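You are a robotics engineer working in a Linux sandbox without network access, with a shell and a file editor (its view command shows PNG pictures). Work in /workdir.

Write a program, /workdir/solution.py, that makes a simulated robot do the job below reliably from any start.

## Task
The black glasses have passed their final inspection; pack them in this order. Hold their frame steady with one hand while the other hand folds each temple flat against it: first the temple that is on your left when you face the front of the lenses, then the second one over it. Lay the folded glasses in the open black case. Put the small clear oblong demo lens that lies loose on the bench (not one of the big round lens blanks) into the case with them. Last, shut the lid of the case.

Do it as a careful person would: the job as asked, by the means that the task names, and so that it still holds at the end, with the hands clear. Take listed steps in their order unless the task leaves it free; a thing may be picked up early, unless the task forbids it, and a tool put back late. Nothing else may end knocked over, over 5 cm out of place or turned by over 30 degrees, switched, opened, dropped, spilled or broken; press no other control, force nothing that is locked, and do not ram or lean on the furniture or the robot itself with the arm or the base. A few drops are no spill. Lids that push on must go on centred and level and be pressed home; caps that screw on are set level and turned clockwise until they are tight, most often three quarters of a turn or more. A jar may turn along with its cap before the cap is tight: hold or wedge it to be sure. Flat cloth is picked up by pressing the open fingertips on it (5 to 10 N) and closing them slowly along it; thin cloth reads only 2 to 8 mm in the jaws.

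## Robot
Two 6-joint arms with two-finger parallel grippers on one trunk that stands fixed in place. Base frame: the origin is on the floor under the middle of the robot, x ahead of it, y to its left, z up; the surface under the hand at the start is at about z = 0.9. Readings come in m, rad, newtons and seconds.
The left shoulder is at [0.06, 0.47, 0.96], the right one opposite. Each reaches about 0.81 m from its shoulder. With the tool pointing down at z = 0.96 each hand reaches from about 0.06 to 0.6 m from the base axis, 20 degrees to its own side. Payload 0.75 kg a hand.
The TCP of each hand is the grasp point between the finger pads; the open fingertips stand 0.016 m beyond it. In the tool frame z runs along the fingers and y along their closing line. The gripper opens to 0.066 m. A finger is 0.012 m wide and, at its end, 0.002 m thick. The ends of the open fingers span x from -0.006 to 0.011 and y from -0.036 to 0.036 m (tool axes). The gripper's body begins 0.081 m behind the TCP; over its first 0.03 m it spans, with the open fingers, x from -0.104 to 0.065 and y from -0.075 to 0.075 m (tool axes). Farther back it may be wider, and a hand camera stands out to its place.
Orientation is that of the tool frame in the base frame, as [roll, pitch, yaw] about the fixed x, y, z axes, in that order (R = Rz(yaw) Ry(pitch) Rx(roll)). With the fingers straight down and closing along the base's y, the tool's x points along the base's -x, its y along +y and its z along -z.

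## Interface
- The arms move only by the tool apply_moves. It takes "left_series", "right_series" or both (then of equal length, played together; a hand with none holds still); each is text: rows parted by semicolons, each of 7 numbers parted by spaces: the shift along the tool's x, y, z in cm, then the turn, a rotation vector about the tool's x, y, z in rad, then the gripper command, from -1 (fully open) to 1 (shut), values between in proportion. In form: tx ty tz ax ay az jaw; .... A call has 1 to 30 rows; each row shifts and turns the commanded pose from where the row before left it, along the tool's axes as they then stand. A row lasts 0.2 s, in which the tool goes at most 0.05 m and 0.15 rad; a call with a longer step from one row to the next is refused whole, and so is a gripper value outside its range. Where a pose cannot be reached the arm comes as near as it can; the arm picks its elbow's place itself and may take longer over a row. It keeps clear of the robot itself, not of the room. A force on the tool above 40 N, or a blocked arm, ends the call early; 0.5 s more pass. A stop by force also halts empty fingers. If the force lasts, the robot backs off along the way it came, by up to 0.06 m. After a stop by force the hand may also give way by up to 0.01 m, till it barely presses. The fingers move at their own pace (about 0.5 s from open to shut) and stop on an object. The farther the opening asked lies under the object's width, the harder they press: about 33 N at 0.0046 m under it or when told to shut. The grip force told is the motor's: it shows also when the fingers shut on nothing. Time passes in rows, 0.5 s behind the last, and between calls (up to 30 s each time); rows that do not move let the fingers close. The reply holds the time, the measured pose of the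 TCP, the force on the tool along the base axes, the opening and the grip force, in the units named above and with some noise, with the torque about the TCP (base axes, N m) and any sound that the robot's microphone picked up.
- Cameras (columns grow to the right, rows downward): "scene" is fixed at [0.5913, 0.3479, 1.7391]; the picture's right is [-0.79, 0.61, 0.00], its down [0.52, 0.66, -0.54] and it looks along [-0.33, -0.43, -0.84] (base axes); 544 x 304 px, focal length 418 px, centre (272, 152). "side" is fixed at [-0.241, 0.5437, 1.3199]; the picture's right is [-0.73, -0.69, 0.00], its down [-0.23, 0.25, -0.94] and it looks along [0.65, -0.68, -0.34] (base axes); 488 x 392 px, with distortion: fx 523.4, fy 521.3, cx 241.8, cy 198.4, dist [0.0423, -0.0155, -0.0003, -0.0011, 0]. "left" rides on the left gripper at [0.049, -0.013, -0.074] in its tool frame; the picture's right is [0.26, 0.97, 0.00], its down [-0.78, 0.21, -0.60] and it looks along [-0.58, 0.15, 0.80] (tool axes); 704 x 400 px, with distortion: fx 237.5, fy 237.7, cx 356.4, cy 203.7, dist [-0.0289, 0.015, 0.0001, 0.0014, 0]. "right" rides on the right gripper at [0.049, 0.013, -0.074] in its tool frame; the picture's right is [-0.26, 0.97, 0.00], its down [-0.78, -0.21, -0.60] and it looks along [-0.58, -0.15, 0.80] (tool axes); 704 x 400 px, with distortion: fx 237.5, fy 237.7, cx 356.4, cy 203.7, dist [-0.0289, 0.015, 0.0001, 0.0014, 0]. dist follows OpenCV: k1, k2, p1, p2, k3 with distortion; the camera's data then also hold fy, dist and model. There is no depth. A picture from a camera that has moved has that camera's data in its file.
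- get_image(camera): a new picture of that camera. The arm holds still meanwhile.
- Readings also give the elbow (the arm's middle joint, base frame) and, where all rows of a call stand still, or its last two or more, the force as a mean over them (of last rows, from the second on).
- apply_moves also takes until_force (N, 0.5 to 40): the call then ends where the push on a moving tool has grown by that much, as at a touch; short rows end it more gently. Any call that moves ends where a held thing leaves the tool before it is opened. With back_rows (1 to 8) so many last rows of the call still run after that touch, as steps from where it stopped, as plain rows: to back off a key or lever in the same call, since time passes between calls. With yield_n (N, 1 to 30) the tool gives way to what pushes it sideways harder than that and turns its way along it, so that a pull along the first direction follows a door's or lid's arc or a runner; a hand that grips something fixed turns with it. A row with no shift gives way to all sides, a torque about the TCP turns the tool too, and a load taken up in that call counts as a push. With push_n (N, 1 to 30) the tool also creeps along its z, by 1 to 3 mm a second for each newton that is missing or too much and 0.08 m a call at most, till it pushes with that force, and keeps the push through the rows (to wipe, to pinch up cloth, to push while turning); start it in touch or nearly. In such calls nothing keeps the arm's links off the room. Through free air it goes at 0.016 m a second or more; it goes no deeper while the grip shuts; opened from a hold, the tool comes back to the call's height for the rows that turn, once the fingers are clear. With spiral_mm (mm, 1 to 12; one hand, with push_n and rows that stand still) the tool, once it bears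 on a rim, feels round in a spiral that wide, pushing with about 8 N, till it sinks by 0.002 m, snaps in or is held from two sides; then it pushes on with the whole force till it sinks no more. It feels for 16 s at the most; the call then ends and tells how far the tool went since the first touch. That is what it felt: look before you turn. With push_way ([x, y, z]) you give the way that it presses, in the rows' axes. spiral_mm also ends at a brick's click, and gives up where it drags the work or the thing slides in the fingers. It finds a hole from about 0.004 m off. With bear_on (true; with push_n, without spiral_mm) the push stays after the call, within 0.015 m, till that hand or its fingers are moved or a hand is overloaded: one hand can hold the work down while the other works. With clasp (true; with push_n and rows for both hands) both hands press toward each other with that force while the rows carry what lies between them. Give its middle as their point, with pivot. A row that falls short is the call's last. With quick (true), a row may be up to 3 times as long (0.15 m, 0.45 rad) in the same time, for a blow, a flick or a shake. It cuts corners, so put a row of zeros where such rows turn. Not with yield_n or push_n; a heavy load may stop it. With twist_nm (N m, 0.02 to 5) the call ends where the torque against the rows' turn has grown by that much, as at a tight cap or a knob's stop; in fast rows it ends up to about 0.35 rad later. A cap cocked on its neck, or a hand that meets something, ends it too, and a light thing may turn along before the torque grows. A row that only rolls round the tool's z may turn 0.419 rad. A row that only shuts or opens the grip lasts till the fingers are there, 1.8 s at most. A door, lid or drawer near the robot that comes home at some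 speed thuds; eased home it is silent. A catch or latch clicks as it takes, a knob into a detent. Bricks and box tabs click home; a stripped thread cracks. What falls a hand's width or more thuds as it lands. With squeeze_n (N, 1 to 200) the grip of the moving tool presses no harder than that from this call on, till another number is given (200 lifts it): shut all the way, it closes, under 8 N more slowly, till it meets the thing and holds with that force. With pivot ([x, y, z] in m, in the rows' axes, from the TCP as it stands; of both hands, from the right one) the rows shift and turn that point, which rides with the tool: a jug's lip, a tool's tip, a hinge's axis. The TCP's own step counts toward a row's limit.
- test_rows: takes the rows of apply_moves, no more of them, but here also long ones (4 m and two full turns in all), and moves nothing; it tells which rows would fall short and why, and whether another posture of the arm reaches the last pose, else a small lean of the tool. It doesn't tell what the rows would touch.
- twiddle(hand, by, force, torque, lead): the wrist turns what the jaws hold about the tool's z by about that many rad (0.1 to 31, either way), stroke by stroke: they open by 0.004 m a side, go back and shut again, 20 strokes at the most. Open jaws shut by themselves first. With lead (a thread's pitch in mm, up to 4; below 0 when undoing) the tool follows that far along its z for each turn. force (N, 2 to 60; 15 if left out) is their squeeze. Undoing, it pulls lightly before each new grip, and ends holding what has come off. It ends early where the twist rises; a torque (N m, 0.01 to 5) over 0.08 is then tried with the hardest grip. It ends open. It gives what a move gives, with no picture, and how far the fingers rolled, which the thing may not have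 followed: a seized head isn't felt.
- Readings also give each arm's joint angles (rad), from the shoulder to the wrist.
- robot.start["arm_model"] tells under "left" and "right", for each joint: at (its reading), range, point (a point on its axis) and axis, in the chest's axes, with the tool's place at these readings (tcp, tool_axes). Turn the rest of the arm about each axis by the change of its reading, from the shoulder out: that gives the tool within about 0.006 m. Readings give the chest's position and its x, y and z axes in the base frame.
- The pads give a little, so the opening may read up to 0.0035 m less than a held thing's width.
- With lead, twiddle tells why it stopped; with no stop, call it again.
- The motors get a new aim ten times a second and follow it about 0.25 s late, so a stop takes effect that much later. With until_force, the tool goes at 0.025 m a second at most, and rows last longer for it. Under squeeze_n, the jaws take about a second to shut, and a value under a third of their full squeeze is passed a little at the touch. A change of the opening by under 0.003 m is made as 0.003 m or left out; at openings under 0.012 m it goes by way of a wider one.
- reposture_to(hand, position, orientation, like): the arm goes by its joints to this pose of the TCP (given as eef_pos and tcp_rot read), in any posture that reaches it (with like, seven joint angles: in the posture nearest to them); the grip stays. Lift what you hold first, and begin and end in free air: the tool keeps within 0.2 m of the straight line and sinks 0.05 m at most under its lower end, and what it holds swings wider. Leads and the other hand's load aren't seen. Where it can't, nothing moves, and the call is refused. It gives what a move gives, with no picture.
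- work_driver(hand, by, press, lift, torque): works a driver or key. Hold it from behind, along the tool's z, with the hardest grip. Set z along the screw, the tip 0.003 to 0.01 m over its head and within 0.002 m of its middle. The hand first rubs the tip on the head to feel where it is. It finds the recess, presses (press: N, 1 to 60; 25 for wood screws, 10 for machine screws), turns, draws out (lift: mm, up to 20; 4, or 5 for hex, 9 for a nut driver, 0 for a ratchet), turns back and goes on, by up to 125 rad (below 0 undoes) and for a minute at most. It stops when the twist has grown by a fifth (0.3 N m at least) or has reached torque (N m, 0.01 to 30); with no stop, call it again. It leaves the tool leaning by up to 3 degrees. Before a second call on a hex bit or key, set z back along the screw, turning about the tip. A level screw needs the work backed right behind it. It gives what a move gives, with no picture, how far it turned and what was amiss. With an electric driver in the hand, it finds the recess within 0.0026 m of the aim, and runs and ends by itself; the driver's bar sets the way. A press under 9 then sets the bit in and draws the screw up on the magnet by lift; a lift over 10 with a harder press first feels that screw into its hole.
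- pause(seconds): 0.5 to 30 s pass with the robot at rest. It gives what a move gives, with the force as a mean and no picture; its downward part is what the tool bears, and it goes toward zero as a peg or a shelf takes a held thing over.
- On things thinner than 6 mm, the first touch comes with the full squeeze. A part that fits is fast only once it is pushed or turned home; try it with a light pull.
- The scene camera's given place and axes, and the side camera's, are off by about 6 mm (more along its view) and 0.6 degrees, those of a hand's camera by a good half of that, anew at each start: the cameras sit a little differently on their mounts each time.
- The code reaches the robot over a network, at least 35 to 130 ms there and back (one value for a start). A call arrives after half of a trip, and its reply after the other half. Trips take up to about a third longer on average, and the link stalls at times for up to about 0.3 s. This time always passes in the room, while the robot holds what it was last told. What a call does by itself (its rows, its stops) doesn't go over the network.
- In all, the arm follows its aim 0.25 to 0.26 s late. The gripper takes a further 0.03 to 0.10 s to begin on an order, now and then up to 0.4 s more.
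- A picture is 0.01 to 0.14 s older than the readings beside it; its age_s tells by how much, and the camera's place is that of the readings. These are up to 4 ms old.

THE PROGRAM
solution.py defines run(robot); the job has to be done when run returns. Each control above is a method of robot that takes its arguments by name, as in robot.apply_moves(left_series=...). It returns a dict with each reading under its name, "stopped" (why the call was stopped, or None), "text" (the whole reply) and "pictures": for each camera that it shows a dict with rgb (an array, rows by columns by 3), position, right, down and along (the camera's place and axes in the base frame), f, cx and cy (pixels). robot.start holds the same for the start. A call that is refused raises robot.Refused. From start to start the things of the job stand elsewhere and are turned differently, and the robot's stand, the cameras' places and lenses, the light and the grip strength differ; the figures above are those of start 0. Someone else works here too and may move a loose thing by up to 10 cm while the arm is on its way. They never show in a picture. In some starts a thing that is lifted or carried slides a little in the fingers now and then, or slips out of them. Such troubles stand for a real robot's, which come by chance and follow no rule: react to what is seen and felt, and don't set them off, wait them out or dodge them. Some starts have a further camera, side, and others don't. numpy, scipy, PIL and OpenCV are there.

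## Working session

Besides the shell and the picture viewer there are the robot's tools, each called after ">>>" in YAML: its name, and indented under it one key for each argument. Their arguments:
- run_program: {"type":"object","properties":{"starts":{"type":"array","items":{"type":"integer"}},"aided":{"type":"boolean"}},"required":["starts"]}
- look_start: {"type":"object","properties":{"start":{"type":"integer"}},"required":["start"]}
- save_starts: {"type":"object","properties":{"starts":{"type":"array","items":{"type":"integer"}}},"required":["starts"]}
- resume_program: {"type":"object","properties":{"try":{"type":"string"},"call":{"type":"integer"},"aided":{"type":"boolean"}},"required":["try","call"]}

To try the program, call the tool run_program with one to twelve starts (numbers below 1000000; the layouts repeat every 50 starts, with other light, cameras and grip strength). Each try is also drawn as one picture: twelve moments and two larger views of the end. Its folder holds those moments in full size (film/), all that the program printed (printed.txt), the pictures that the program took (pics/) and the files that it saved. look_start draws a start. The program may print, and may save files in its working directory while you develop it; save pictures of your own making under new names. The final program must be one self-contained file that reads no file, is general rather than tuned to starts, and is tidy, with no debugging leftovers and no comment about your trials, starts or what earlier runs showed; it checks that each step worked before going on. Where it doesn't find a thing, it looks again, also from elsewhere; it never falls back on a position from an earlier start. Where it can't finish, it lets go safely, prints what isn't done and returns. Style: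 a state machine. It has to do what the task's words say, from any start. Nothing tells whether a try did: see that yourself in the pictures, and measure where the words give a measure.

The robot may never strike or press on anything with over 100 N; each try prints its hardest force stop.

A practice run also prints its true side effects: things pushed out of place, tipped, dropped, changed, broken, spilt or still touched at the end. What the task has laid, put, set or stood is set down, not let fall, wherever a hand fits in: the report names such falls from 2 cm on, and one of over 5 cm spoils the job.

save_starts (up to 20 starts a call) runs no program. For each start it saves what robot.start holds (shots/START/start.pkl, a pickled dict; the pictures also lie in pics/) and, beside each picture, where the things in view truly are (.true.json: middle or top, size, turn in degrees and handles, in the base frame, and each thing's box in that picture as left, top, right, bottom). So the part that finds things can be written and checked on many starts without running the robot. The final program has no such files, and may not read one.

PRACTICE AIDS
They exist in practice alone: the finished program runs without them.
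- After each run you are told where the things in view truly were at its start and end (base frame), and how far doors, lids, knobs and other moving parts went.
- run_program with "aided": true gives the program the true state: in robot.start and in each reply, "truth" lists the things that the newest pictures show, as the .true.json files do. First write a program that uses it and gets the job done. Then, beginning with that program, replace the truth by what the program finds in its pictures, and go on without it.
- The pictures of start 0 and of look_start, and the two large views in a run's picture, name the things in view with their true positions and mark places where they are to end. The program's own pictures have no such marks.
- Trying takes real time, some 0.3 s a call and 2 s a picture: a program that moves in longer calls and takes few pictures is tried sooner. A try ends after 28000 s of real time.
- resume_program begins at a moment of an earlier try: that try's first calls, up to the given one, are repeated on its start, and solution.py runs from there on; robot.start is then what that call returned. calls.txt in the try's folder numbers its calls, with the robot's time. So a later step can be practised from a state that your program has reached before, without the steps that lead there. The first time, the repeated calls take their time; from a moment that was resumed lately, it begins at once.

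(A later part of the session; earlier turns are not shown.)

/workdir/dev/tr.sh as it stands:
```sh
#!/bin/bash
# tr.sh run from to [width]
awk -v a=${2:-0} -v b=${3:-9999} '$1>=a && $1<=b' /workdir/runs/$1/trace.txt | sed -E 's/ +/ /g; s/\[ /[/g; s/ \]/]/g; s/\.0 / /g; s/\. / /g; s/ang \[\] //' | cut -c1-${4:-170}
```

>>> run_program:
  starts: [102,111,101,103,105,107,108,110,112,114]
  aided: true

```text
start 102: the program ran to its end; ended at 447 s after 247 calls; force stops 0; side effects: none; picture: runs/036_start102/film.png
truly, at the start (base frame, m): glasses middle [0.389, -0.043, 0.918], turned 88.0 degrees; left temple middle [0.315, -0.111, 0.907], turned to 0.0 degrees (shut 0.0, open 89.0); right temple middle [0.32, 0.029, 0.907], turned to 0.0 degrees (shut 0.0, open 89.0); black glasses case top [0.454, 0.134, 0.903], turned 48.0 degrees; demo lens middle [0.346, -0.166, 0.902], turned 147.0 degrees; glasses case middle [0.453, 0.135, 0.915], turned 48.0 degrees; black case lid middle [0.396, 0.185, 0.946], turned to 138.0 degrees (shut 0.0, open 138.0); spray button middle [0.57, 0.114, 0.982], slid to -0.0 (shut 0.0, open 0.005); lens envelope middle [0.547, -0.07, 0.9], turned -92.0 degrees; lens spray middle [0.57, 0.114, 0.938], turned -90.0 degrees; lens envelope middle [0.548, 0.022, 0.9], turned -92.0 degrees; lid middle [0.656, 0.05, 1.037], turned -82.0 degrees; precision screwdriver middle [0.609, 0.072, 0.904], turned -29.0 degrees
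truly, at the end (base frame, m): glasses middle [0.446, 0.137, 0.921], turned -130.0 degrees; left temple middle [0.455, 0.132, 0.91], turned to 89.0 degrees (shut 0.0, open 89.0); right temple middle [0.456, 0.125, 0.91], turned to 84.3 degrees (shut 0.0, open 89.0); black glasses case top [0.454, 0.134, 0.903], turned 48.0 degrees; demo lens middle [0.409, 0.137, 0.933], turned -148.0 degrees; glasses case middle [0.453, 0.135, 0.915], turned 48.0 degrees; black case lid middle [0.396, 0.185, 0.946], turned to 138.0 degrees (shut 0.0, open 138.0); lens cloth middle [0.362, -0.575, 0.901], its own corners [[0.35, -0.501, 0.903], [0.298, -0.615, 0.902], [0.373, -0.647, 0.903], [0.422, -0.534, 0.9]], 97% lying open; order card middle [0.541, -0.467, 1.148], turned -89.0 degrees; used lens block middle [0.434, -0.605, 0.904], turned -90.0 degrees; paper towel middle [0.467, 0.64, 0.902], its own corners [[0.383, 0.753, 0.904], [0.374, 0.535, 0.901], [0.551, 0.527, 0.9], [0.56, 0.746, 0.9]], 100% lying open; spray button middle [0.57, 0.114, 0.982], slid to -0.0 (shut 0.0, open 0.005); lens spray middle [0.57, 0.114, 0.938], turned -90.0 degrees
truly, parts that move: left temple turns from 0 (shut) to 89 (open) degrees: 0 at the start, 0 to 89 on the way, 89 at the end; right temple turns from 0 (shut) to 89 (open) degrees: 0 at the start, 0 to 84.3 on the way, 84.3 at the end; black case lid turns from 0 (shut) to 138 (open) degrees: 138 at the start, 138 to 138 on the way, 138 at the end; spray button slides from 0 (shut) to 5 (open) mm: -0 at the start, -0 to -0 on the way, -0 at the end; pliers handle turns from 0 (shut) to 30 (open) degrees: 0 at the start, 0 to 0 on the way, 0 at the end; edger window slides from 0 (shut) to 200 (open) mm: -0 at the start, -0 to -0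 on the way, -0 at the end; edger start button slides from 0 (shut) to 2 (open) mm: -0 at the start, -0 to -0 on the way, -0 at the end
STOW_LENS: injected drop
RECOVER: lost track of the demo lens: slipped out of the fingers
TAKE_LENS: there is no clear way to take the demo lens
TAKE_LENS: there is no clear way to take the demo lens
TAKE_LENS: there is no clear way to take the demo lens
TAKE_LENS: there is no clear way to take the demo lens
TAKE_LENS: there is no clear way to take the demo lens
TAKE_LENS: there is no clear way to take the demo lens
Not done: packing the demo lens, shutting the lid.

start 111: the program ran to its end; ended at 484 s after 292 calls; force stops 0; side effects: demo lens was dropped, not set down; picture: runs/036_start111/film.png
truly, at the start (base frame, m): glasses middle [0.424, -0.037, 0.918], turned -95.0 degrees; left temple middle [0.501, 0.026, 0.907], turned to 0.0 degrees (shut 0.0, open 89.0); right temple middle [0.488, -0.113, 0.907], turned to 0.0 degrees (shut 0.0, open 89.0); black glasses case top [0.507, 0.305, 0.903], turned -8.0 degrees; demo lens middle [0.532, -0.277, 0.902], turned -110.0 degrees; glasses case middle [0.507, 0.307, 0.915], turned -8.0 degrees; black case lid middle [0.518, 0.382, 0.946], turned to 138.0 degrees (shut 0.0, open 138.0)
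truly, at the end (base frame, m): glasses middle [0.507, 0.304, 0.921], turned 174.0 degrees; left temple middle [0.508, 0.294, 0.91], turned to 89.0 degrees (shut 0.0, open 89.0); right temple middle [0.503, 0.29, 0.91], turned to 85.2 degrees (shut 0.0, open 89.0); black glasses case top [0.508, 0.293, 0.903], turned -8.0 degrees; demo lens middle [0.476, 0.283, 0.91], turned 174.0 degrees; glasses case middle [0.508, 0.295, 0.915], turned -8.0 degrees; black case lid middle [0.508, 0.294, 0.944], turned to 0.2 degrees (shut 0.0, open 138.0); lens cloth middle [0.462, -0.575, 0.901], its own corners [[0.45, -0.501, 0.903], [0.398, -0.615, 0.902], [0.473, -0.647, 0.903], [0.523, -0.534, 0.9]], 97% lying open; order card middle [0.641, -0.467, 1.148], turned -89.0 degrees
truly, parts that move: left temple turns from 0 (shut) to 89 (open) degrees: 0 at the start, 0 to 89 on the way, 89 at the end; right temple turns from 0 (shut) to 89 (open) degrees: 0 at the start, 0 to 85.2 on the way, 85.2 at the end; black case lid turns from 0 (shut) to 138 (open) degrees: 138 at the start, 0.2 to 138 on the way, 0.2 at the end; spray button slides from 0 (shut) to 5 (open) mm: -0 at the start, -0 to -0 on the way, -0 at the end; pliers handle turns from 0 (shut) to 30 (open) degrees: 0 at the start, 0 to 0 on the way, 0 at the end; edger window slides from 0 (shut) to 200 (open) mm: -0 at the start, -0 to -0 on the way, -0 at the end
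STOW_LENS: injected drop
RECOVER: lost track of the demo lens: slipped out of the fingers
The glasses and the lens are packed.

start 101: the program ran to its end; ended at 466 s after 283 calls; force stops 0; side effects: demo lens on the floor; picture: runs/036_start101/film.png
truly, at the start (base frame, m): glasses middle [0.39, -0.067, 0.918], turned -120.0 degrees; left temple middle [0.487, -0.042, 0.907], turned to 0.0 degrees (shut 0.0, open 89.0); right temple middle [0.417, -0.163, 0.907], turned to 0.0 degrees (shut 0.0, open 89.0); black glasses case top [0.469, 0.257, 0.903], turned 142.0 degrees; demo lens middle [0.471, -0.276, 0.902], turned -161.0 degrees; glasses case middle [0.468, 0.256, 0.915], turned 142.0 degrees; black case lid middle [0.422, 0.196, 0.946], turned to 138.0 degrees (shut 0.0, open 138.0); lens cloth middle [0.462, -0.575, 0.901], its own corners [[0.45, -0.501, 0.903], [0.398, -0.615, 0.902], [0.473, -0.647, 0.903], [0.523, -0.534, 0.9]], 97% lying open; order card middle [0.641, -0.467, 1.148], turned -89.0 degrees; used lens block middle [0.534, -0.605, 0.904], turned -90.0 degrees; spray button middle [0.67, 0.114, 0.982], slid to -0.0 (shut 0.0, open 0.005)
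truly, at the end (base frame, m): glasses middle [0.477, 0.266, 0.921], turned 142.0 degrees; left temple middle [0.472, 0.256, 0.91], turned to 89.0 degrees (shut 0.0, open 89.0); right temple middle [0.466, 0.256, 0.91], turned to 85.2 degrees (shut 0.0, open 89.0); black glasses case top [0.473, 0.259, 0.903], turned 143.0 degrees; demo lens middle [0.241, 0.188, 0.005], turned -41.0 degrees; glasses case middle [0.472, 0.258, 0.915], turned 143.0 degrees; black case lid middle [0.472, 0.258, 0.944], turned to 0.2 degrees (shut 0.0, open 138.0); lens cloth middle [0.462, -0.575, 0.901], its own corners [[0.45, -0.501, 0.903], [0.398, -0.615, 0.902], [0.473, -0.647, 0.903], [0.523, -0.534, 0.9]], 97% lying open; order card middle [0.641, -0.467, 1.148], turned -89.0 degrees; used lens block middle [0.534, -0.605, 0.904], turned -90.0 degrees
truly, parts that move: left temple turns from 0 (shut) to 89 (open) degrees: 0 at the start, 0 to 89 on the way, 89 at the end; right temple turns from 0 (shut) to 89 (open) degrees: 0 at the start, 0 to 85.2 on the way, 85.2 at the end; black case lid turns from 0 (shut) to 138 (open) degrees: 138 at the start, 0.2 to 138 on the way, 0.2 at the end; spray button slides from 0 (shut) to 5 (open) mm: -0 at the start, -0 to -0 on the way, -0 at the end; pliers handle turns from 0 (shut) to 30 (open) degrees: 0 at the start, 0 to 0 on the way, 0 at the end; edger start button slides from 0 (shut) to 2 (open) mm: -0 at the start, -0 to -0 on the way, -0 at the end; edger window slides from 0 (shut) to 200 (open) mm: -0 at the start, -0 to -0 on the way, -0 at the end
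SET_DOWN: a move was cut short: stopped in row 4 (right hand): the held thing left the tool; the commanded pose is now the measured one
RECOVER: lost track of the glasses: slipped out of the fingers
STOW_LENS: injected drop
RECOVER: lost track of the demo lens: slipped out of the fingers
The glasses and the lens are packed.

start 103: the program ran to its end; ended at 309 s after 176 calls; force stops 0; side effects: demo lens was dropped, not set down; picture: runs/036_start103/film.png
truly, at the start (base frame, m): glasses middle [0.335, -0.118, 0.918], turned -91.0 degrees; left temple middle [0.407, -0.049, 0.907], turned to 0.0 degrees (shut 0.0, open 89.0); right temple middle [0.405, -0.189, 0.907], turned to 0.0 degrees (shut 0.0, open 89.0); black glasses case top [0.357, 0.168, 0.903], turned 47.0 degrees; demo lens middle [0.354, -0.31, 0.902], turned -144.0 degrees; glasses case middle [0.356, 0.169, 0.915], turned 47.0 degrees; black case lid middle [0.3, 0.221, 0.946], turned to 138.0 degrees (shut 0.0, open 138.0); spray button middle [0.57, 0.014, 0.982], slid to -0.0 (shut 0.0, open 0.005); lens envelope middle [0.548, -0.078, 0.9], turned -92.0 degrees; lens envelope middle [0.547, -0.17, 0.9], turned -92.0 degrees; lens spray middle [0.57, 0.014, 0.938], turned -90.0 degrees; lid middle [0.656, -0.05, 1.037], turned -82.0 degrees; precision screwdriver middle [0.609, -0.028, 0.904], turned -29.0 degrees; rinse bottle middle [0.656, -0.05, 0.97], turned -82.0 degrees
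truly, at the end (base frame, m): glasses middle [0.367, 0.159, 0.921], turned 47.0 degrees; left temple middle [0.358, 0.165, 0.91], turned to 89.0 degrees (shut 0.0, open 89.0); right temple middle [0.358, 0.171, 0.91], turned to 85.2 degrees (shut 0.0, open 89.0); black glasses case top [0.36, 0.17, 0.903], turned 48.0 degrees; demo lens middle [0.348, 0.186, 0.913], turned -134.0 degrees; glasses case middle [0.359, 0.171, 0.915], turned 48.0 degrees; black case lid middle [0.359, 0.171, 0.944], turned to 0.2 degrees (shut 0.0, open 138.0); paper towel middle [0.467, 0.54, 0.902], its own corners [[0.383, 0.653, 0.904], [0.374, 0.435, 0.901], [0.551, 0.427, 0.9], [0.56, 0.646, 0.9]], 100% lying open; order card middle [0.541, -0.567, 1.148], turned -89.0 degrees; lens cloth middle [0.362, -0.675, 0.901], its own corners [[0.35, -0.601, 0.903], [0.298, -0.715, 0.902], [0.373, -0.747, 0.903], [0.422, -0.634, 0.9]], 97% lying open; lens envelope middle [0.547, -0.17, 0.9], turned -92.0 degrees; edger window middle [0.621, 0.547, 1.207], slid to -0.0 (shut 0.0, open 0.2)
truly, parts that move: left temple turns from 0 (shut) to 89 (open) degrees: 0 at the start, 0 to 89 on the way, 89 at the end; right temple turns from 0 (shut) to 89 (open) degrees: 0 at the start, 0 to 85.2 on the way, 85.2 at the end; black case lid turns from 0 (shut) to 138 (open) degrees: 138 at the start, 0.2 to 138 on the way, 0.2 at the end; spray button slides from 0 (shut) to 5 (open) mm: -0 at the start, -0 to -0 on the way, -0 at the end; pliers handle turns from 0 (shut) to 30 (open) degrees: 0 at the start, 0 to 0 on the way, 0 at the end; edger window slides from 0 (shut) to 200 (open) mm: -0 at the start, -0 to -0 on the way, -0 at the end
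STOW_LENS: injected drop
RECOVER: lost track of the demo lens: slipped out of the fingers
The glasses and the lens are packed.

start 105: the program ran to its end; ended at 460 s after 261 calls; force stops 0; side effects: none; picture: runs/036_start105/film.png
truly, at the start (base frame, m): glasses middle [0.31, -0.116, 0.918], turned -70.0 degrees; left temple middle [0.353, -0.026, 0.907], turned to 0.0 degrees (shut 0.0, open 89.0); right temple middle [0.401, -0.158, 0.907], turned to 0.0 degrees (shut 0.0, open 89.0); black glasses case top [0.408, 0.18, 0.903], turned -152.0 degrees; demo lens middle [0.355, -0.231, 0.902], turned 30.0 degrees; glasses case middle [0.409, 0.179, 0.915], turned -152.0 degrees; black case lid middle [0.445, 0.112, 0.946], turned to 138.0 degrees (shut 0.0, open 138.0); spray button middle [0.57, 0.014, 0.982], slid to -0.0 (shut 0.0, open 0.005); lens envelope middle [0.548, -0.078, 0.9], turned -92.0 degrees; lens envelope middle [0.547, -0.17, 0.9], turned -92.0 degrees; lens spray middle [0.57, 0.014, 0.938], turned -90.0 degrees; lid middle [0.656, -0.05, 1.037], turned -82.0 degrees; rinse bottle middle [0.656, -0.05, 0.97], turned -82.0 degrees; precision screwdriver middle [0.609, -0.028, 0.904], turned -29.0 degrees
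truly, at the end (base frame, m): glasses middle [0.417, 0.177, 0.921], turned 28.0 degrees; left temple middle [0.411, 0.185, 0.91], turned to 89.0 degrees (shut 0.0, open 89.0); right temple middle [0.412, 0.191, 0.91], turned to 85.2 degrees (shut 0.0, open 89.0); black glasses case top [0.408, 0.186, 0.903], turned -152.0 degrees; demo lens middle [0.382, 0.144, 0.919], turned 22.0 degrees; glasses case middle [0.408, 0.185, 0.915], turned -152.0 degrees; black case lid middle [0.408, 0.185, 0.944], turned to 0.2 degrees (shut 0.0, open 138.0); order card middle [0.541, -0.567, 1.148], turned -89.0 degrees; lens cloth middle [0.362, -0.675, 0.901], its own corners [[0.35, -0.601, 0.903], [0.298, -0.715, 0.902], [0.373, -0.747, 0.903], [0.422, -0.634, 0.9]], 97% lying open; lens envelope middle [0.547, -0.17, 0.9], turned -92.0 degrees; backing strip middle [0.634, -0.296, 0.9], turned -94.0 degrees
truly, parts that move: left temple turns from 0 (shut) to 89 (open) degrees: 0 at the start, 0 to 89 on the way, 89 at the end; right temple turns from 0 (shut) to 89 (open) degrees: 0 at the start, 0 to 85.2 on the way, 85.2 at the end; black case lid turns from 0 (shut) to 138 (open) degrees: 138 at the start, 0.2 to 138 on the way, 0.2 at the end; spray button slides from 0 (shut) to 5 (open) mm: -0 at the start, -0 to -0 on the way, -0 at the end; pliers handle turns from 0 (shut) to 30 (open) degrees: 0 at the start, 0 to 0 on the way, 0 at the end; edger window slides from 0 (shut) to 200 (open) mm: -0 at the start, -0 to -0 on the way, -0 at the end
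TAKE_LENS: lost track of the demo lens: seen elsewhere
STOW_LENS: injected drop
RECOVER: lost track of the demo lens: slipped out of the fingers
The glasses and the lens are packed.

start 107: the program ran to its end; ended at 395 s after 223 calls; force stops 1, the hardest at 40 N; side effects: demo lens was dropped, not set down; picture: runs/036_start107/film.png
truly, at the start (base frame, m): glasses middle [0.32, -0.087, 0.918], turned -46.0 degrees; left temple middle [0.322, 0.013, 0.907], turned to 0.0 degrees (shut 0.0, open 89.0); right temple middle [0.42, -0.088, 0.907], turned to 0.0 degrees (shut 0.0, open 89.0); black glasses case top [0.442, 0.153, 0.903], turned -171.0 degrees; demo lens middle [0.366, -0.296, 0.902], turned -163.0 degrees; glasses case middle [0.442, 0.151, 0.915], turned -171.0 degrees; black case lid middle [0.454, 0.077, 0.946], turned to 138.0 degrees (shut 0.0, open 138.0); spray button middle [0.57, 0.014, 0.982], slid to -0.0 (shut 0.0, open 0.005); lens envelope middle [0.548, -0.078, 0.9], turned -92.0 degrees; lens envelope middle [0.547, -0.17, 0.9], turned -92.0 degrees; lens spray middle [0.57, 0.014, 0.938], turned -90.0 degrees; lid middle [0.656, -0.05, 1.037], turned -82.0 degrees; precision screwdriver middle [0.609, -0.028, 0.904], turned -29.0 degrees; rinse bottle middle [0.656, -0.05, 0.97], turned -82.0 degrees
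truly, at the end (base frame, m): glasses middle [0.448, 0.147, 0.921], turned 10.0 degrees; left temple middle [0.444, 0.157, 0.91], turned to 88.9 degrees (shut 0.0, open 89.0); right temple middle [0.448, 0.163, 0.91], turned to 84.9 degrees (shut 0.0, open 89.0); black glasses case top [0.442, 0.158, 0.903], turned -171.0 degrees; demo lens middle [0.439, 0.171, 0.911], turned -172.0 degrees; glasses case middle [0.442, 0.156, 0.915], turned -171.0 degrees; black case lid middle [0.442, 0.157, 0.944], turned to 0.2 degrees (shut 0.0, open 138.0); paper towel middle [0.467, 0.54, 0.902], its own corners [[0.383, 0.653, 0.904], [0.374, 0.435, 0.901], [0.551, 0.427, 0.9], [0.56, 0.646, 0.9]], 100% lying open; order card middle [0.541, -0.567, 1.148], turned -89.0 degrees; lens cloth middle [0.362, -0.675, 0.901], its own corners [[0.35, -0.601, 0.903], [0.298, -0.715, 0.902], [0.373, -0.747, 0.903], [0.422, -0.634, 0.9]], 97% lying open; lens envelope middle [0.547, -0.17, 0.9], turned -92.0 degrees; edger window middle [0.621, 0.547, 1.207], slid to -0.0 (shut 0.0, open 0.2); used lens block middle [0.434, -0.705, 0.904], turned -90.0 degrees; backing strip middle [0.634, -0.296, 0.9], turned -94.0 degrees
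truly, parts that move: left temple turns from 0 (shut) to 89 (open) degrees: 0 at the start, 0 to 89 on the way, 88.9 at the end; right temple turns from 0 (shut) to 89 (open) degrees: 0 at the start, 0 to 85.2 on the way, 84.9 at the end; black case lid turns from 0 (shut) to 138 (open) degrees: 138 at the start, 0.2 to 138 on the way, 0.2 at the end; spray button slides from 0 (shut) to 5 (open) mm: -0 at the start, -0 to -0 on the way, -0 at the end; pliers handle turns from 0 (shut) to 30 (open) degrees: 0 at the start, 0 to 0 on the way, 0 at the end; edger window slides from 0 (shut) to 200 (open) mm: -0 at the start, -0 to -0 on the way, -0 at the end
TAKE_LENS: a move was cut short: stopped in row 4 (left hand): the held thing left the tool; the commanded pose is now the measured one
RECOVER: lost track of the demo lens: slipped out of the fingers
TAKE_LENS: lost track of the demo lens: seen elsewhere
STOW_LENS: injected drop
RECOVER: lost track of the demo lens: slipped out of the fingers
The glasses and the lens are packed.

start 108: the program ran to its end; ended at 479 s after 274 calls; force stops 0; side effects: demo lens on the floor; picture: runs/036_start108/film.png
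truly, at the start (base frame, m): glasses middle [0.331, -0.002, 0.918], turned -102.0 degrees; left temple middle [0.415, 0.051, 0.907], turned to 0.0 degrees (shut 0.0, open 89.0); right temple middle [0.386, -0.085, 0.907], turned to 0.0 degrees (shut 0.0, open 89.0); black glasses case top [0.389, 0.248, 0.903], turned 169.0 degrees; demo lens middle [0.383, -0.188, 0.902], turned -50.0 degrees; glasses case middle [0.389, 0.246, 0.915], turned 169.0 degrees; black case lid middle [0.374, 0.172, 0.946], turned to 138.0 degrees (shut 0.0, open 138.0); order card middle [0.541, -0.467, 1.148], turned -89.0 degrees; lens cloth middle [0.362, -0.575, 0.901], its own corners [[0.35, -0.501, 0.903], [0.298, -0.615, 0.902], [0.373, -0.647, 0.903], [0.423, -0.534, 0.9]], 97% lying open; used lens block middle [0.434, -0.605, 0.904], turned -90.0 degrees; spray button middle [0.57, 0.114, 0.982], slid to -0.0 (shut 0.0, open 0.005); lens spray middle [0.57, 0.114, 0.938], turned -90.0 degrees; lens envelope middle [0.548, 0.022, 0.9], turned -92.0 degrees; lid middle [0.656, 0.05, 1.037], turned -82.0 degrees; precision screwdriver middle [0.609, 0.072, 0.904], turned -29.0 degrees; rinse bottle middle [0.656, 0.05, 0.97], turned -82.0 degrees
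truly, at the end (base frame, m): glasses middle [0.39, 0.257, 0.921], turned 168.0 degrees; left temple middle [0.39, 0.246, 0.91], turned to 89.0 degrees (shut 0.0, open 89.0); right temple middle [0.385, 0.243, 0.91], turned to 85.2 degrees (shut 0.0, open 89.0); black glasses case top [0.389, 0.248, 0.903], turned 169.0 degrees; demo lens middle [0.82, 0.238, 0.002], turned 75.0 degrees; glasses case middle [0.389, 0.247, 0.915], turned 169.0 degrees; black case lid middle [0.389, 0.247, 0.944], turned to 0.2 degrees (shut 0.0, open 138.0); lens cloth middle [0.362, -0.575, 0.901], its own corners [[0.35, -0.501, 0.903], [0.298, -0.615, 0.902], [0.373, -0.647, 0.903], [0.423, -0.534, 0.9]], 97% lying open; order card middle [0.541, -0.467, 1.148], turned -89.0 degrees; used lens block middle [0.434, -0.605, 0.904], turned -90.0 degrees; spray button middle [0.57, 0.114, 0.982], slid to -0.0 (shut 0.0, open 0.005); lens spray middle [0.57, 0.114, 0.938], turned -90.0 degrees
truly, parts that move: left temple turns from 0 (shut) to 89 (open) degrees: 0 at the start, 0 to 89 on the way, 89 at the end; right temple turns from 0 (shut) to 89 (open) degrees: 0 at the start, 0 to 85.2 on the way, 85.2 at the end; black case lid turns from 0 (shut) to 138 (open) degrees: 138 at the start, 0.2 to 138 on the way, 0.2 at the end; spray button slides from 0 (shut) to 5 (open) mm: -0 at the start, -0 to -0 on the way, -0 at the end; pliers handle turns from 0 (shut) to 30 (open) degrees: 0 at the start, 0 to 0 on the way, 0 at the end; edger window slides from 0 (shut) to 200 (open) mm: -0 at the start, -0 to -0 on the way, -0 at the end
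TAKE_LENS: lost track of the demo lens: seen elsewhere
STOW_LENS: injected drop
RECOVER: lost track of the demo lens: slipped out of the fingers
The glasses and the lens are packed.

start 110: the program ran to its end; ended at 382 s after 217 calls; force stops 0; side effects: demo lens was dropped, not set down; picture: runs/036_start110/film.png
truly, at the start (base frame, m): glasses middle [0.449, -0.147, 0.918], turned 101.0 degrees; left temple middle [0.393, -0.229, 0.907], turned to 0.0 degrees (shut 0.0, open 89.0); right temple middle [0.366, -0.092, 0.907], turned to 0.0 degrees (shut 0.0, open 89.0); black glasses case top [0.407, 0.067, 0.903], turned 127.0 degrees; demo lens middle [0.345, -0.274, 0.902], turned -105.0 degrees; glasses case middle [0.406, 0.066, 0.915], turned 127.0 degrees; black case lid middle [0.345, 0.021, 0.946], turned to 138.0 degrees (shut 0.0, open 138.0); paper towel middle [0.467, 0.54, 0.902], its own corners [[0.383, 0.653, 0.904], [0.374, 0.435, 0.901], [0.551, 0.427, 0.9], [0.56, 0.646, 0.9]], 100% lying open; edger window middle [0.621, 0.547, 1.207], slid to -0.0 (shut 0.0, open 0.2); lens envelope middle [0.547, -0.17, 0.9], turned -92.0 degrees; lens envelope middle [0.548, -0.078, 0.9], turned -92.0 degrees; spray button middle [0.57, 0.014, 0.982], slid to -0.0 (shut 0.0, open 0.005); lid middle [0.656, -0.05, 1.037], turned -82.0 degrees; lens spray middle [0.57, 0.014, 0.938], turned -90.0 degrees; order card middle [0.541, -0.567, 1.148], turned -89.0 degrees; backing strip middle [0.634, -0.296, 0.9], turned -94.0 degrees
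truly, at the end (base frame, m): glasses middle [0.42, 0.081, 0.921], turned 127.0 degrees; left temple middle [0.413, 0.074, 0.91], turned to 89.0 degrees (shut 0.0, open 89.0); right temple middle [0.407, 0.074, 0.91], turned to 85.2 degrees (shut 0.0, open 89.0); black glasses case top [0.413, 0.073, 0.903], turned 128.0 degrees; demo lens middle [0.396, 0.067, 0.908], turned 127.0 degrees; glasses case middle [0.412, 0.072, 0.915], turned 128.0 degrees; black case lid middle [0.412, 0.072, 0.944], turned to 0.2 degrees (shut 0.0, open 138.0); paper towel middle [0.467, 0.54, 0.902], its own corners [[0.383, 0.653, 0.904], [0.374, 0.435, 0.901], [0.551, 0.427, 0.9], [0.56, 0.646, 0.9]], 100% lying open; order card middle [0.541, -0.567, 1.148], turned -89.0 degrees; lens cloth middle [0.362, -0.675, 0.901], its own corners [[0.35, -0.601, 0.903], [0.298, -0.715, 0.902], [0.373, -0.747, 0.903], [0.422, -0.634, 0.9]], 97% lying open; lens envelope middle [0.547, -0.17, 0.9], turned -92.0 degrees; used lens block middle [0.434, -0.705, 0.904], turned -90.0 degrees; edger window middle [0.621, 0.547, 1.207], slid to -0.0 (shut 0.0, open 0.2); backing strip middle [0.634, -0.296, 0.9], turned -94.0 degrees
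truly, parts that move: left temple turns from 0 (shut) to 89 (open) degrees: 0 at the start, 0 to 89 on the way, 89 at the end; right temple turns from 0 (shut) to 89 (open) degrees: 0 at the start, 0 to 85.2 on the way, 85.2 at the end; black case lid turns from 0 (shut) to 138 (open) degrees: 138 at the start, 0.2 to 138 on the way, 0.2 at the end; edger window slides from 0 (shut) to 200 (open) mm: -0 at the start, -0 to -0 on the way, -0 at the end; spray button slides from 0 (shut) to 5 (open) mm: -0 at the start, -0 to -0 on the way, -0 at the end; pliers handle turns from 0 (shut) to 30 (open) degrees: 0 at the start, 0 to 0 on the way, 0 at the end; edger start button slides from 0 (shut) to 2 (open) mm: -0 at the start, -0 to -0 on the way, -0 at the end
FOLD_SECOND: the temple does not lie flat
STOW_LENS: injected drop
RECOVER: lost track of the demo lens: slipped out of the fingers
The glasses and the lens are packed.

start 112: the program ran to its end; ended at 319 s after 191 calls; force stops 0; side effects: demo lens was dropped, not set down; picture: runs/036_start112/film.png
truly, at the start (base frame, m): glasses middle [0.316, -0.021, 0.918], turned -98.0 degrees; left temple middle [0.397, 0.038, 0.907], turned to 0.0 degrees (shut 0.0, open 89.0); right temple middle [0.376, -0.101, 0.907], turned to 0.0 degrees (shut 0.0, open 89.0); black glasses case top [0.368, 0.175, 0.903], turned 147.0 degrees; demo lens middle [0.392, -0.151, 0.902], turned -174.0 degrees; glasses case middle [0.367, 0.174, 0.915], turned 147.0 degrees; black case lid middle [0.326, 0.11, 0.946], turned to 138.0 degrees (shut 0.0, open 138.0); order card middle [0.541, -0.517, 1.148], turned -89.0 degrees; lens cloth middle [0.362, -0.625, 0.901], its own corners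 [[0.35, -0.551, 0.903], [0.298, -0.665, 0.902], [0.373, -0.697, 0.903], [0.423, -0.584, 0.9]], 97% lying open; lens spray middle [0.57, 0.064, 0.938], turned -90.0 degrees; lid middle [0.656, 0.0, 1.037], turned -82.0 degrees; lens envelope middle [0.548, -0.028, 0.9], turned -92.0 degrees
truly, at the end (base frame, m): glasses middle [0.374, 0.189, 0.921], turned 147.0 degrees; left temple middle [0.37, 0.179, 0.91], turned to 89.0 degrees (shut 0.0, open 89.0); right temple middle [0.364, 0.178, 0.91], turned to 85.2 degrees (shut 0.0, open 89.0); demo lens middle [0.365, 0.183, 0.914], turned 150.0 degrees; glasses case middle [0.372, 0.18, 0.915], turned 147.0 degrees; black case lid middle [0.372, 0.18, 0.944], turned to 0.2 degrees (shut 0.0, open 138.0); order card middle [0.541, -0.517, 1.148], turned -89.0 degrees; lens cloth middle [0.362, -0.625, 0.901], its own corners [[0.35, -0.551, 0.903], [0.298, -0.665, 0.902], [0.373, -0.697, 0.903], [0.423, -0.584, 0.9]], 97% lying open; paper towel middle [0.467, 0.591, 0.902], its own corners [[0.383, 0.703, 0.904], [0.374, 0.485, 0.901], [0.55, 0.477, 0.9], [0.56, 0.696, 0.9]], 100% lying open; used lens block middle [0.434, -0.655, 0.904], turned -90.0 degrees; lens envelope middle [0.547, -0.12, 0.9], turned -91.0 degrees
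truly, parts that move: left temple turns from 0 (shut) to 89 (open) degrees: 0 at the start, 0 to 89 on the way, 89 at the end; right temple turns from 0 (shut) to 89 (open) degrees: 0 at the start, 0 to 85.2 on the way, 85.2 at the end; black case lid turns from 0 (shut) to 138 (open) degrees: 138 at the start, 0.2 to 138 on the way, 0.2 at the end; spray button slides from 0 (shut) to 5 (open) mm: -0 at the start, -0 to -0 on the way, -0 at the end; pliers handle turns from 0 (shut) to 30 (open) degrees: 0 at the start, 0 to 0 on the way, 0 at the end
STOW_LENS: injected drop
RECOVER: lost track of the demo lens: slipped out of the fingers
The glasses and the lens are packed.

start 114: the program ran to its end; ended at 404 s after 266 calls; force stops 0; side effects: none; picture: runs/036_start114/film.png
truly, at the start (base frame, m): glasses middle [0.295, -0.096, 0.918], turned -94.0 degrees; left temple middle [0.37, -0.031, 0.907], turned to 0.0 degrees (shut 0.0, open 89.0); right temple middle [0.361, -0.17, 0.907], turned to 0.0 degrees (shut 0.0, open 89.0); black glasses case top [0.376, 0.2, 0.903], turned 63.0 degrees; demo lens middle [0.398, -0.357, 0.902], turned 54.0 degrees; glasses case middle [0.375, 0.201, 0.915], turned 63.0 degrees; black case lid middle [0.307, 0.235, 0.946], turned to 138.0 degrees (shut 0.0, open 138.0); spray button middle [0.57, 0.014, 0.982], slid to -0.0 (shut 0.0, open 0.005); lens envelope middle [0.547, -0.17, 0.9], turned -91.0 degrees; lens envelope middle [0.548, -0.078, 0.9], turned -92.0 degrees; lens spray middle [0.57, 0.014, 0.938], turned -90.0 degrees; lid middle [0.656, -0.05, 1.037], turned -82.0 degrees
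truly, at the end (base frame, m): glasses middle [0.386, 0.196, 0.921], turned 61.0 degrees; left temple middle [0.376, 0.2, 0.91], turned to 89.0 degrees (shut 0.0, open 89.0); right temple middle [0.374, 0.206, 0.91], turned to 85.2 degrees (shut 0.0, open 89.0); black glasses case top [0.376, 0.2, 0.903], turned 63.0 degrees; demo lens middle [0.436, 0.187, 0.902], turned 25.0 degrees; glasses case middle [0.375, 0.201, 0.915], turned 63.0 degrees; black case lid middle [0.307, 0.235, 0.946], turned to 138.0 degrees (shut 0.0, open 138.0); paper towel middle [0.467, 0.541, 0.902], its own corners [[0.383, 0.653, 0.904], [0.374, 0.435, 0.901], [0.55, 0.427, 0.9], [0.56, 0.646, 0.9]], 100% lying open; order card middle [0.541, -0.567, 1.148], turned -89.0 degrees; lens cloth middle [0.362, -0.675, 0.901], its own corners [[0.35, -0.601, 0.903], [0.298, -0.715, 0.902], [0.373, -0.747, 0.903], [0.423, -0.634, 0.9]], 97% lying open; lens envelope middle [0.547, -0.17, 0.9], turned -91.0 degrees; used lens block middle [0.434, -0.705, 0.904], turned -90.0 degrees; backing strip middle [0.634, -0.296, 0.9], turned -94.0 degrees; pliers handle middle [0.639, -0.295, 0.905], turned to 0.0 degrees (shut 0.0, open 30.0); pliers middle [0.633, -0.272, 0.905], turned -106.0 degrees
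truly, parts that move: left temple turns from 0 (shut) to 89 (open) degrees: 0 at the start, 0 to 89 on the way, 89 at the end; right temple turns from 0 (shut) to 89 (open) degrees: 0 at the start, 0 to 85.2 on the way, 85.2 at the end; black case lid turns from 0 (shut) to 138 (open) degrees: 138 at the start, 138 to 138 on the way, 138 at the end; spray button slides from 0 (shut) to 5 (open) mm: -0 at the start, -0 to -0 on the way, -0 at the end; pliers handle turns from 0 (shut) to 30 (open) degrees: 0 at the start, 0 to 0 on the way, 0 at the end; edger window slides from 0 (shut) to 200 (open) mm: -0 at the start, -0 to -0 on the way, -0 at the end
TAKE_LENS: a move was cut short: stopped in row 4 (left hand): the held thing left the tool; the commanded pose is now the measured one
RECOVER: lost track of the demo lens: slipped out of the fingers
TAKE_LENS: a move was cut short: stopped in row 4 (left hand): the held thing left the tool; the commanded pose is now the measured one
RECOVER: lost track of the demo lens: slipped out of the fingers
STOW_LENS: a move was cut short: stopped in row 5 (left hand): the held thing left the tool; the commanded pose is now the measured one
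RECOVER: lost track of the demo lens: slipped out of the fingers
STOW_LENS: injected drop
RECOVER: lost track of the demo lens: slipped out of the fingers
TAKE_LENS: there is no clear way to take the demo lens
TAKE_LENS: there is no clear way to take the demo lens
TAKE_LENS: there is no clear way to take the demo lens
TAKE_LENS: there is no clear way to take the demo lens
TAKE_LENS: there is no clear way to take the demo lens
TAKE_LENS: there is no clear way to take the demo lens
Not done: packing the demo lens, shutting the lid.
```

```bash
cd /workdir/dev; cat t_slips.py; python3 t_slips.py 2>&1 | tail -50
```

```text
from lib import *
tot=0
for run in sorted(glob.glob('/workdir/runs/0[123]*')):
    if not os.path.exists(run+'/log.pkl'): continue
    L=pickle.load(open(run+'/log.pkl','rb'));log=[l for l in L['log'] if 'left_gripper_width' in l[3]]
    if not log or log[0][0]!=1: continue
    tot+=1
    for i,(n,name,k,r,T) in enumerate(log):
        if 'left the tool' in (r.get('stopped') or ''):
            side='left' if 'left hand' in r['stopped'] else 'right'
            w=log[i-1][3][side+'_gripper_width'];what='glasses' if w<.012 else 'demo lens'
            j=max(j for j in range(i) if log[j][3][side+'_gripper_width']>w+.008)
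            P=np.array([log[m][3][side+'_eef_pos'] for m in range(j+1,i+1)]);path=norm(np.diff(P,axis=0),axis=1).sum()
            T2=log[min(i+6,len(log)-1)][4]
            print(os.path.basename(run),n,side,what,'held %.1fs path %.2f'%(r['time_s']-log[j+1][3]['time_s'],path),'z',r[side+'_eef_pos'][2],'lands',T2[what]['centre'],'tilt',T2[what]['tilt'],T2['left temple']['now'],T2['right temple']['now'])
print(tot)
016_start1 527 left glasses held 2.9s path 0.03 z 0.9638 lands [0.402, 0.012, 0.918] tilt 0 89.0 85.2
017_start3 117 right demo lens held 4.9s path 0.25 z 0.993 lands [0.389, -0.133, 0.902] tilt 0 88.9 85.1
022_start5 265 right demo lens held 5.5s path 0.05 z 0.9577 lands [0.365, -0.015, 0.902] tilt 0 89.0 85.1
022_start5 350 left demo lens held 85.2s path 1.87 z 0.9876 lands [0.4, 0.154, 0.914] tilt 32 89.0 85.2
024_start18 136 left demo lens held 5.8s path 0.20 z 1.0659 lands [0.444, 0.026, 0.902] tilt 0 89.0 85.2
025_start28 93 right demo lens held 4.7s path 0.19 z 0.9817 lands [0.366, -0.094, 0.902] tilt 0 89.0 85.2
025_start28 129 left demo lens held 7.1s path 0.36 z 1.1065 lands [0.314, 0.174, 0.902] tilt 180 89.0 85.2
026_start32 97 right demo lens held 3.0s path 0.03 z 0.9495 lands [0.42, -0.188, 0.902] tilt 0 89.0 85.2
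026_start35 96 right demo lens held 5.0s path 0.12 z 0.9713 lands [0.452, -0.124, 0.902] tilt 0 89.0 85.1
026_start38 57 left glasses held 2.9s path 0.03 z 0.9667 lands [0.405, -0.013, 0.918] tilt 0 0.1 0.4
027_start27 40 left glasses held 5.9s path 0.09 z 0.9422 lands [0.403, -0.007, 0.918] tilt 0 1.8 0.5
027_start37 104 right demo lens held 8.3s path 0.32 z 0.9256 lands [0.334, 0.001, 0.902] tilt 0 89.0 85.1
028_start60 95 left glasses held 2.9s path 0.03 z 0.96 lands [0.304, -0.075, 0.918] tilt 0 89.0 85.2
029_start63 111 right demo lens held 7.5s path 0.37 z 0.9512 lands [0.326, 0.004, 0.902] tilt 0 89.0 85.2
031_start71 134 left demo lens held 17.7s path 0.55 z 0.9669 lands [0.451, 0.252, 0.912] tilt 22 89.0 85.2
032_start82 106 right demo lens held 5.8s path 0.11 z 0.9664 lands [0.417, -0.242, 0.902] tilt 0 89.0 85.2
032_start82 154 left demo lens held 22.4s path 0.52 z 1.0249 lands [0.432, -0.08, 0.902] tilt 180 89.0 85.2
035_start120 70 left glasses held 3.1s path 0.03 z 0.9686 lands [0.362, -0.018, 0.918] tilt 0 0.0 1.7
036_start101 39 right glasses held 4.5s path 0.11 z 1.0129 lands [0.403, -0.064, 0.918] tilt 0 2.3 1.6
036_start107 134 left demo lens held 5.1s path 0.04 z 0.9551 lands [0.314, -0.108, 0.902] tilt 0 88.9 84.9
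036_start114 118 left demo lens held 4.7s path 0.04 z 0.9512 lands [0.337, 0.003, 0.902] tilt 0 89.0 85.2
036_start114 136 left demo lens held 5.0s path 0.04 z 0.9511 lands [0.339, 0.005, 0.902] tilt 0 89.0 85.2
036_start114 156 left demo lens held 6.7s path 0.15 z 1.0304 lands [0.436, 0.187, 0.902] tilt 0 89.0 85.2
117
```

```bash
cd /workdir/dev; ./tr.sh 036_start114 85 240 190 | grep -v "LOOK_AGAIN\|track Lens" | sed 's/| sses.*lens/| lens/' | cut -c1-130 | head -60; grep -h strain ../runs/036*/trace.txt
```

```text
 93 176 grasp right 0.0510
 95 177 load Lens [-5 0 13.5] rot [-160 0 -90.] sup 0.68/66 w 0.0510 err [-4 -7 -1.] tilt 0/0
 95 177 SET_DOWN cpu 37 | lens [387 -354 938] y53 t0 case [375 201 915] y63 t0 b 138.0
 97 181 load Lens [-5 0 13.5] rot [-160 0 -90.] sup 0.73/66 w 0.0510 err [1 -5 -0.] tilt 4/4
 99 182 load Lens [-5 0 13.5] rot [-160 0 -90.] sup 0.72/66 w 0.0510 err [1 -5 0.] tilt 0/0
 104 188 TAKE_LENS cpu 37 | lens [328 6 902] y60 t0 case [375 201 915] y63 t0 b 138.0
 104 188 errand left lean 10 
 117 219 grasp left 0.0510
 118 221 STOPPED stopped in row 4 (left hand): the held thing left the tool; the commanded pose is now the measured one
 118 221 PRINT TAKE_LENS: a move was cut short: stopped in row 4 (left hand): the held thing left the tool; the commanded pose is 
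 118 221 RECOVER cpu 38 | lens [337 3 902] y64 t0 case [375 201 915] y63 t0 b 138.0
 119 221 lose Lens [326.5 6.5 936.5] rot [-0.1 0.5 58.4] sup 0.00/0 slipped out of the fingers
 119 221 PRINT RECOVER: lost track of the demo lens: slipped out of the fingers
 119 221 RECOVER cpu 38 | lens [337 3 902] y64 t0 case [375 201 915] y63 t0 b 138.0
 125 229 found Lens [339 -1.4 899.9] rot [0.1 0.1 -117.3] sup 0.72/240
 125 229 TAKE_LENS cpu 38 | lens [337 3 902] y64 t0 case [375 201 915] y63 t0 b 138.0
 125 229 errand left lean 10 
 135 242 grasp left 0.0510
 136 244 STOPPED stopped in row 4 (left hand): the held thing left the tool; the commanded pose is now the measured one
 136 244 PRINT TAKE_LENS: a move was cut short: stopped in row 4 (left hand): the held thing left the tool; the commanded pose is 
 136 244 RECOVER cpu 38 | lens [339 5 902] y60 t0 case [375 201 915] y63 t0 b 138.0
 137 244 lose Lens [336.3 3 936.6] rot [0.3 -0.8 -118.2] sup 0.00/0 slipped out of the fingers
 137 244 PRINT RECOVER: lost track of the demo lens: slipped out of the fingers
 137 244 RECOVER cpu 38 | lens [339 5 902] y60 t0 case [375 201 915] y63 t0 b 138.0
 143 252 found Lens [341.2 0.4 900.] rot [0.2 0.1 -120.7] sup 0.74/240
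 143 252 TAKE_LENS cpu 39 | lens [339 5 902] y60 t0 case [375 201 915] y63 t0 b 138.0
 143 252 errand left lean 10 
 153 266 grasp left 0.0510
 155 268 load Lens [-7.1 -0 14.] rot [169.5 1.3 89.1] sup 0.76/68 w 0.0510 err [2 -4 -2.] tilt 0/2
 155 268 STOW_LENS cpu 39 | lens [337 10 937] y60 t0 case [375 201 915] y63 t0 b 138.0
 156 270 STOPPED stopped in row 5 (left hand): the held thing left the tool; the commanded pose is now the measured one
 156 270 PRINT STOW_LENS: a move was cut short: stopped in row 5 (left hand): the held thing left the tool; the commanded pose is 
 156 270 RECOVER cpu 39 | lens [436 187 902] y65 t0 case [375 201 915] y63 t0 b 138.0
 157 270 lose Lens [343.5 89.5 1015.1] rot [-1.6 2.6 -104.2] sup 0.00/0 slipped out of the fingers
 157 270 PRINT RECOVER: lost track of the demo lens: slipped out of the fingers
 157 270 RECOVER cpu 39 | lens [436 187 902] y65 t0 case [375 201 915] y63 t0 b 138.0
 169 282 track Case [379.5 195.6 912.6] rot [0.7 0.4 61.9] ang [139.1] sup 0.80/497 newest 0.71/158
 181 300 found Lens [441.3 180.7 899.8] rot [-0.1 -0.1 64.1] sup 0.68/178
 181 300 TAKE_LENS cpu 42 | lens [436 187 902] y65 t0 case [375 201 915] y63 t0 b 138.0
 181 300 errand left lean 0 
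 193 318 grasp left 0.0510
 195 319 load Lens [3 -0 14.1] rot [180 0 90.] sup 0.84/60 w 0.0510 err [5 -6 -2.] tilt 0/0
 195 319 STOW_LENS cpu 42 | lens [436 185 940] y65 t0 case [375 201 915] y63 t0 b 138.0
 198 323 INJECT at [429 188 979.] sses [386 196 921] y61 t0 l 89 r 85.2 lens [436 187 902] y25 t180 case [375 201 915] y63 t0 b 13
 198 323 PRINT STOW_LENS: injected drop
 198 323 RECOVER cpu 42 | lens [436 187 902] y25 t180 case [375 201 915] y63 t0 b 138.0
 199 323 lose Lens [427 189.1 964.3] rot [-1.9 0.7 61.4] sup 0.00/0 slipped out of the fingers
 199 323 PRINT RECOVER: lost track of the demo lens: slipped out of the fingers
 199 323 RECOVER cpu 42 | lens [436 187 902] y25 t180 case [375 201 915] y63 t0 b 138.0
 205 330 found Lens [440.4 180.6 900.4] rot [0.2 -0.1 24.4] sup 0.65/240
 205 330 TAKE_LENS cpu 43 | lens [436 187 902] y25 t180 case [375 201 915] y63 t0 b 138.0
 205 330 PRINT TAKE_LENS: there is no clear way to take the demo lens
 217 344 RECOVER cpu 44 | lens [436 187 902] y25 t180 case [375 201 915] y63 t0 b 138.0
 217 344 TAKE_LENS cpu 44 | lens [436 187 902] y25 t180 case [375 201 915] y63 t0 b 138.0
 217 344 PRINT TAKE_LENS: there is no clear way to take the demo lens
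 229 360 RECOVER cpu 45 | lens [436 187 902] y25 t180 case [375 201 915] y63 t0 b 138.0
 229 360 TAKE_LENS cpu 45 | lens [436 187 902] y25 t180 case [375 201 915] y63 t0 b 138.0
 229 360 PRINT TAKE_LENS: there is no clear way to take the demo lens
```

```bash
cd /workdir/dev; for r in 036_start102 036_start101 036_start108 036_start110; do echo $r; ./tr.sh $r 100 400 190 | grep "INJECT\|found\|FOLD_SECOND:" | sed 's/ sses.*lens/| lens/' | cut -c1-130; done; ./tr.sh 036_start110 60 110 150 | grep "temple\|PRINT\|sight" | sed 's/Glasses.*ang//; s/sses.* l / l /' | cut -c1-90
```

```text
036_start102
 132 239 INJECT at [417 125 1045.]| lens [409 137 933] y-148 t162 case [453 135 915] y48 t0 b 138.0
 202 346 found Lens [597.5 -174.9 903.7] rot [0.1 0 -172.8] sup 0.44/36
036_start101
 164 275 INJECT at [412 176 1117.]| lens [241 188 5] y-41 t180 case [468 256 915] y142 t0 b 138.0
 250 405 found Lens [434.7 305.9 934.5] rot [12.7 1.1 161.1] sup 0.39/240
036_start108
 124 224 found Lens [380.7 41.8 902.] rot [0 -0.1 141.] sup 0.79/240
 144 253 INJECT at [297 157 1077.]| lens [820 238 2] y75 t180 case [389 246 915] y169 t0 b 138.0
 239 404 found Lens [415 243.2 927.9] rot [3.7 2.7 -6.] sup 0.31/240
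036_start110
 167 302 INJECT at [328 57 1101.]| lens [389 61 908] y125 t158 case [406 66 915] y127 t0 b 138.0
 180 315 found Lens [389.1 61.1 908.9] rot [-0.9 0.1 128.5] sup 0.54/240
 62 138 temple  [89 77.] sup 0.00/0 |  l 89 r 75.5 lens [345 -274 902] y-105 t0
 64 140 temple  [89 83.5] sup 0.00/0 |  l 89 r 82.4 lens [345 -274 902] y-105 t
 66 142 temple  [89 0.] sup 0.00/0 |  l 89 r 85.1 lens [345 -274 902] y-105 t0 
 68 144 temple  [89 0.] sup 0.00/0 |  l 89 r 85.2 lens [345 -274 902] y-105 t0 
 68 144 PRINT FOLD_SECOND: the temple does not lie flat
 74 156 sight off [-4 -3 1.] [1 -0 0.] [89 84.5]
```

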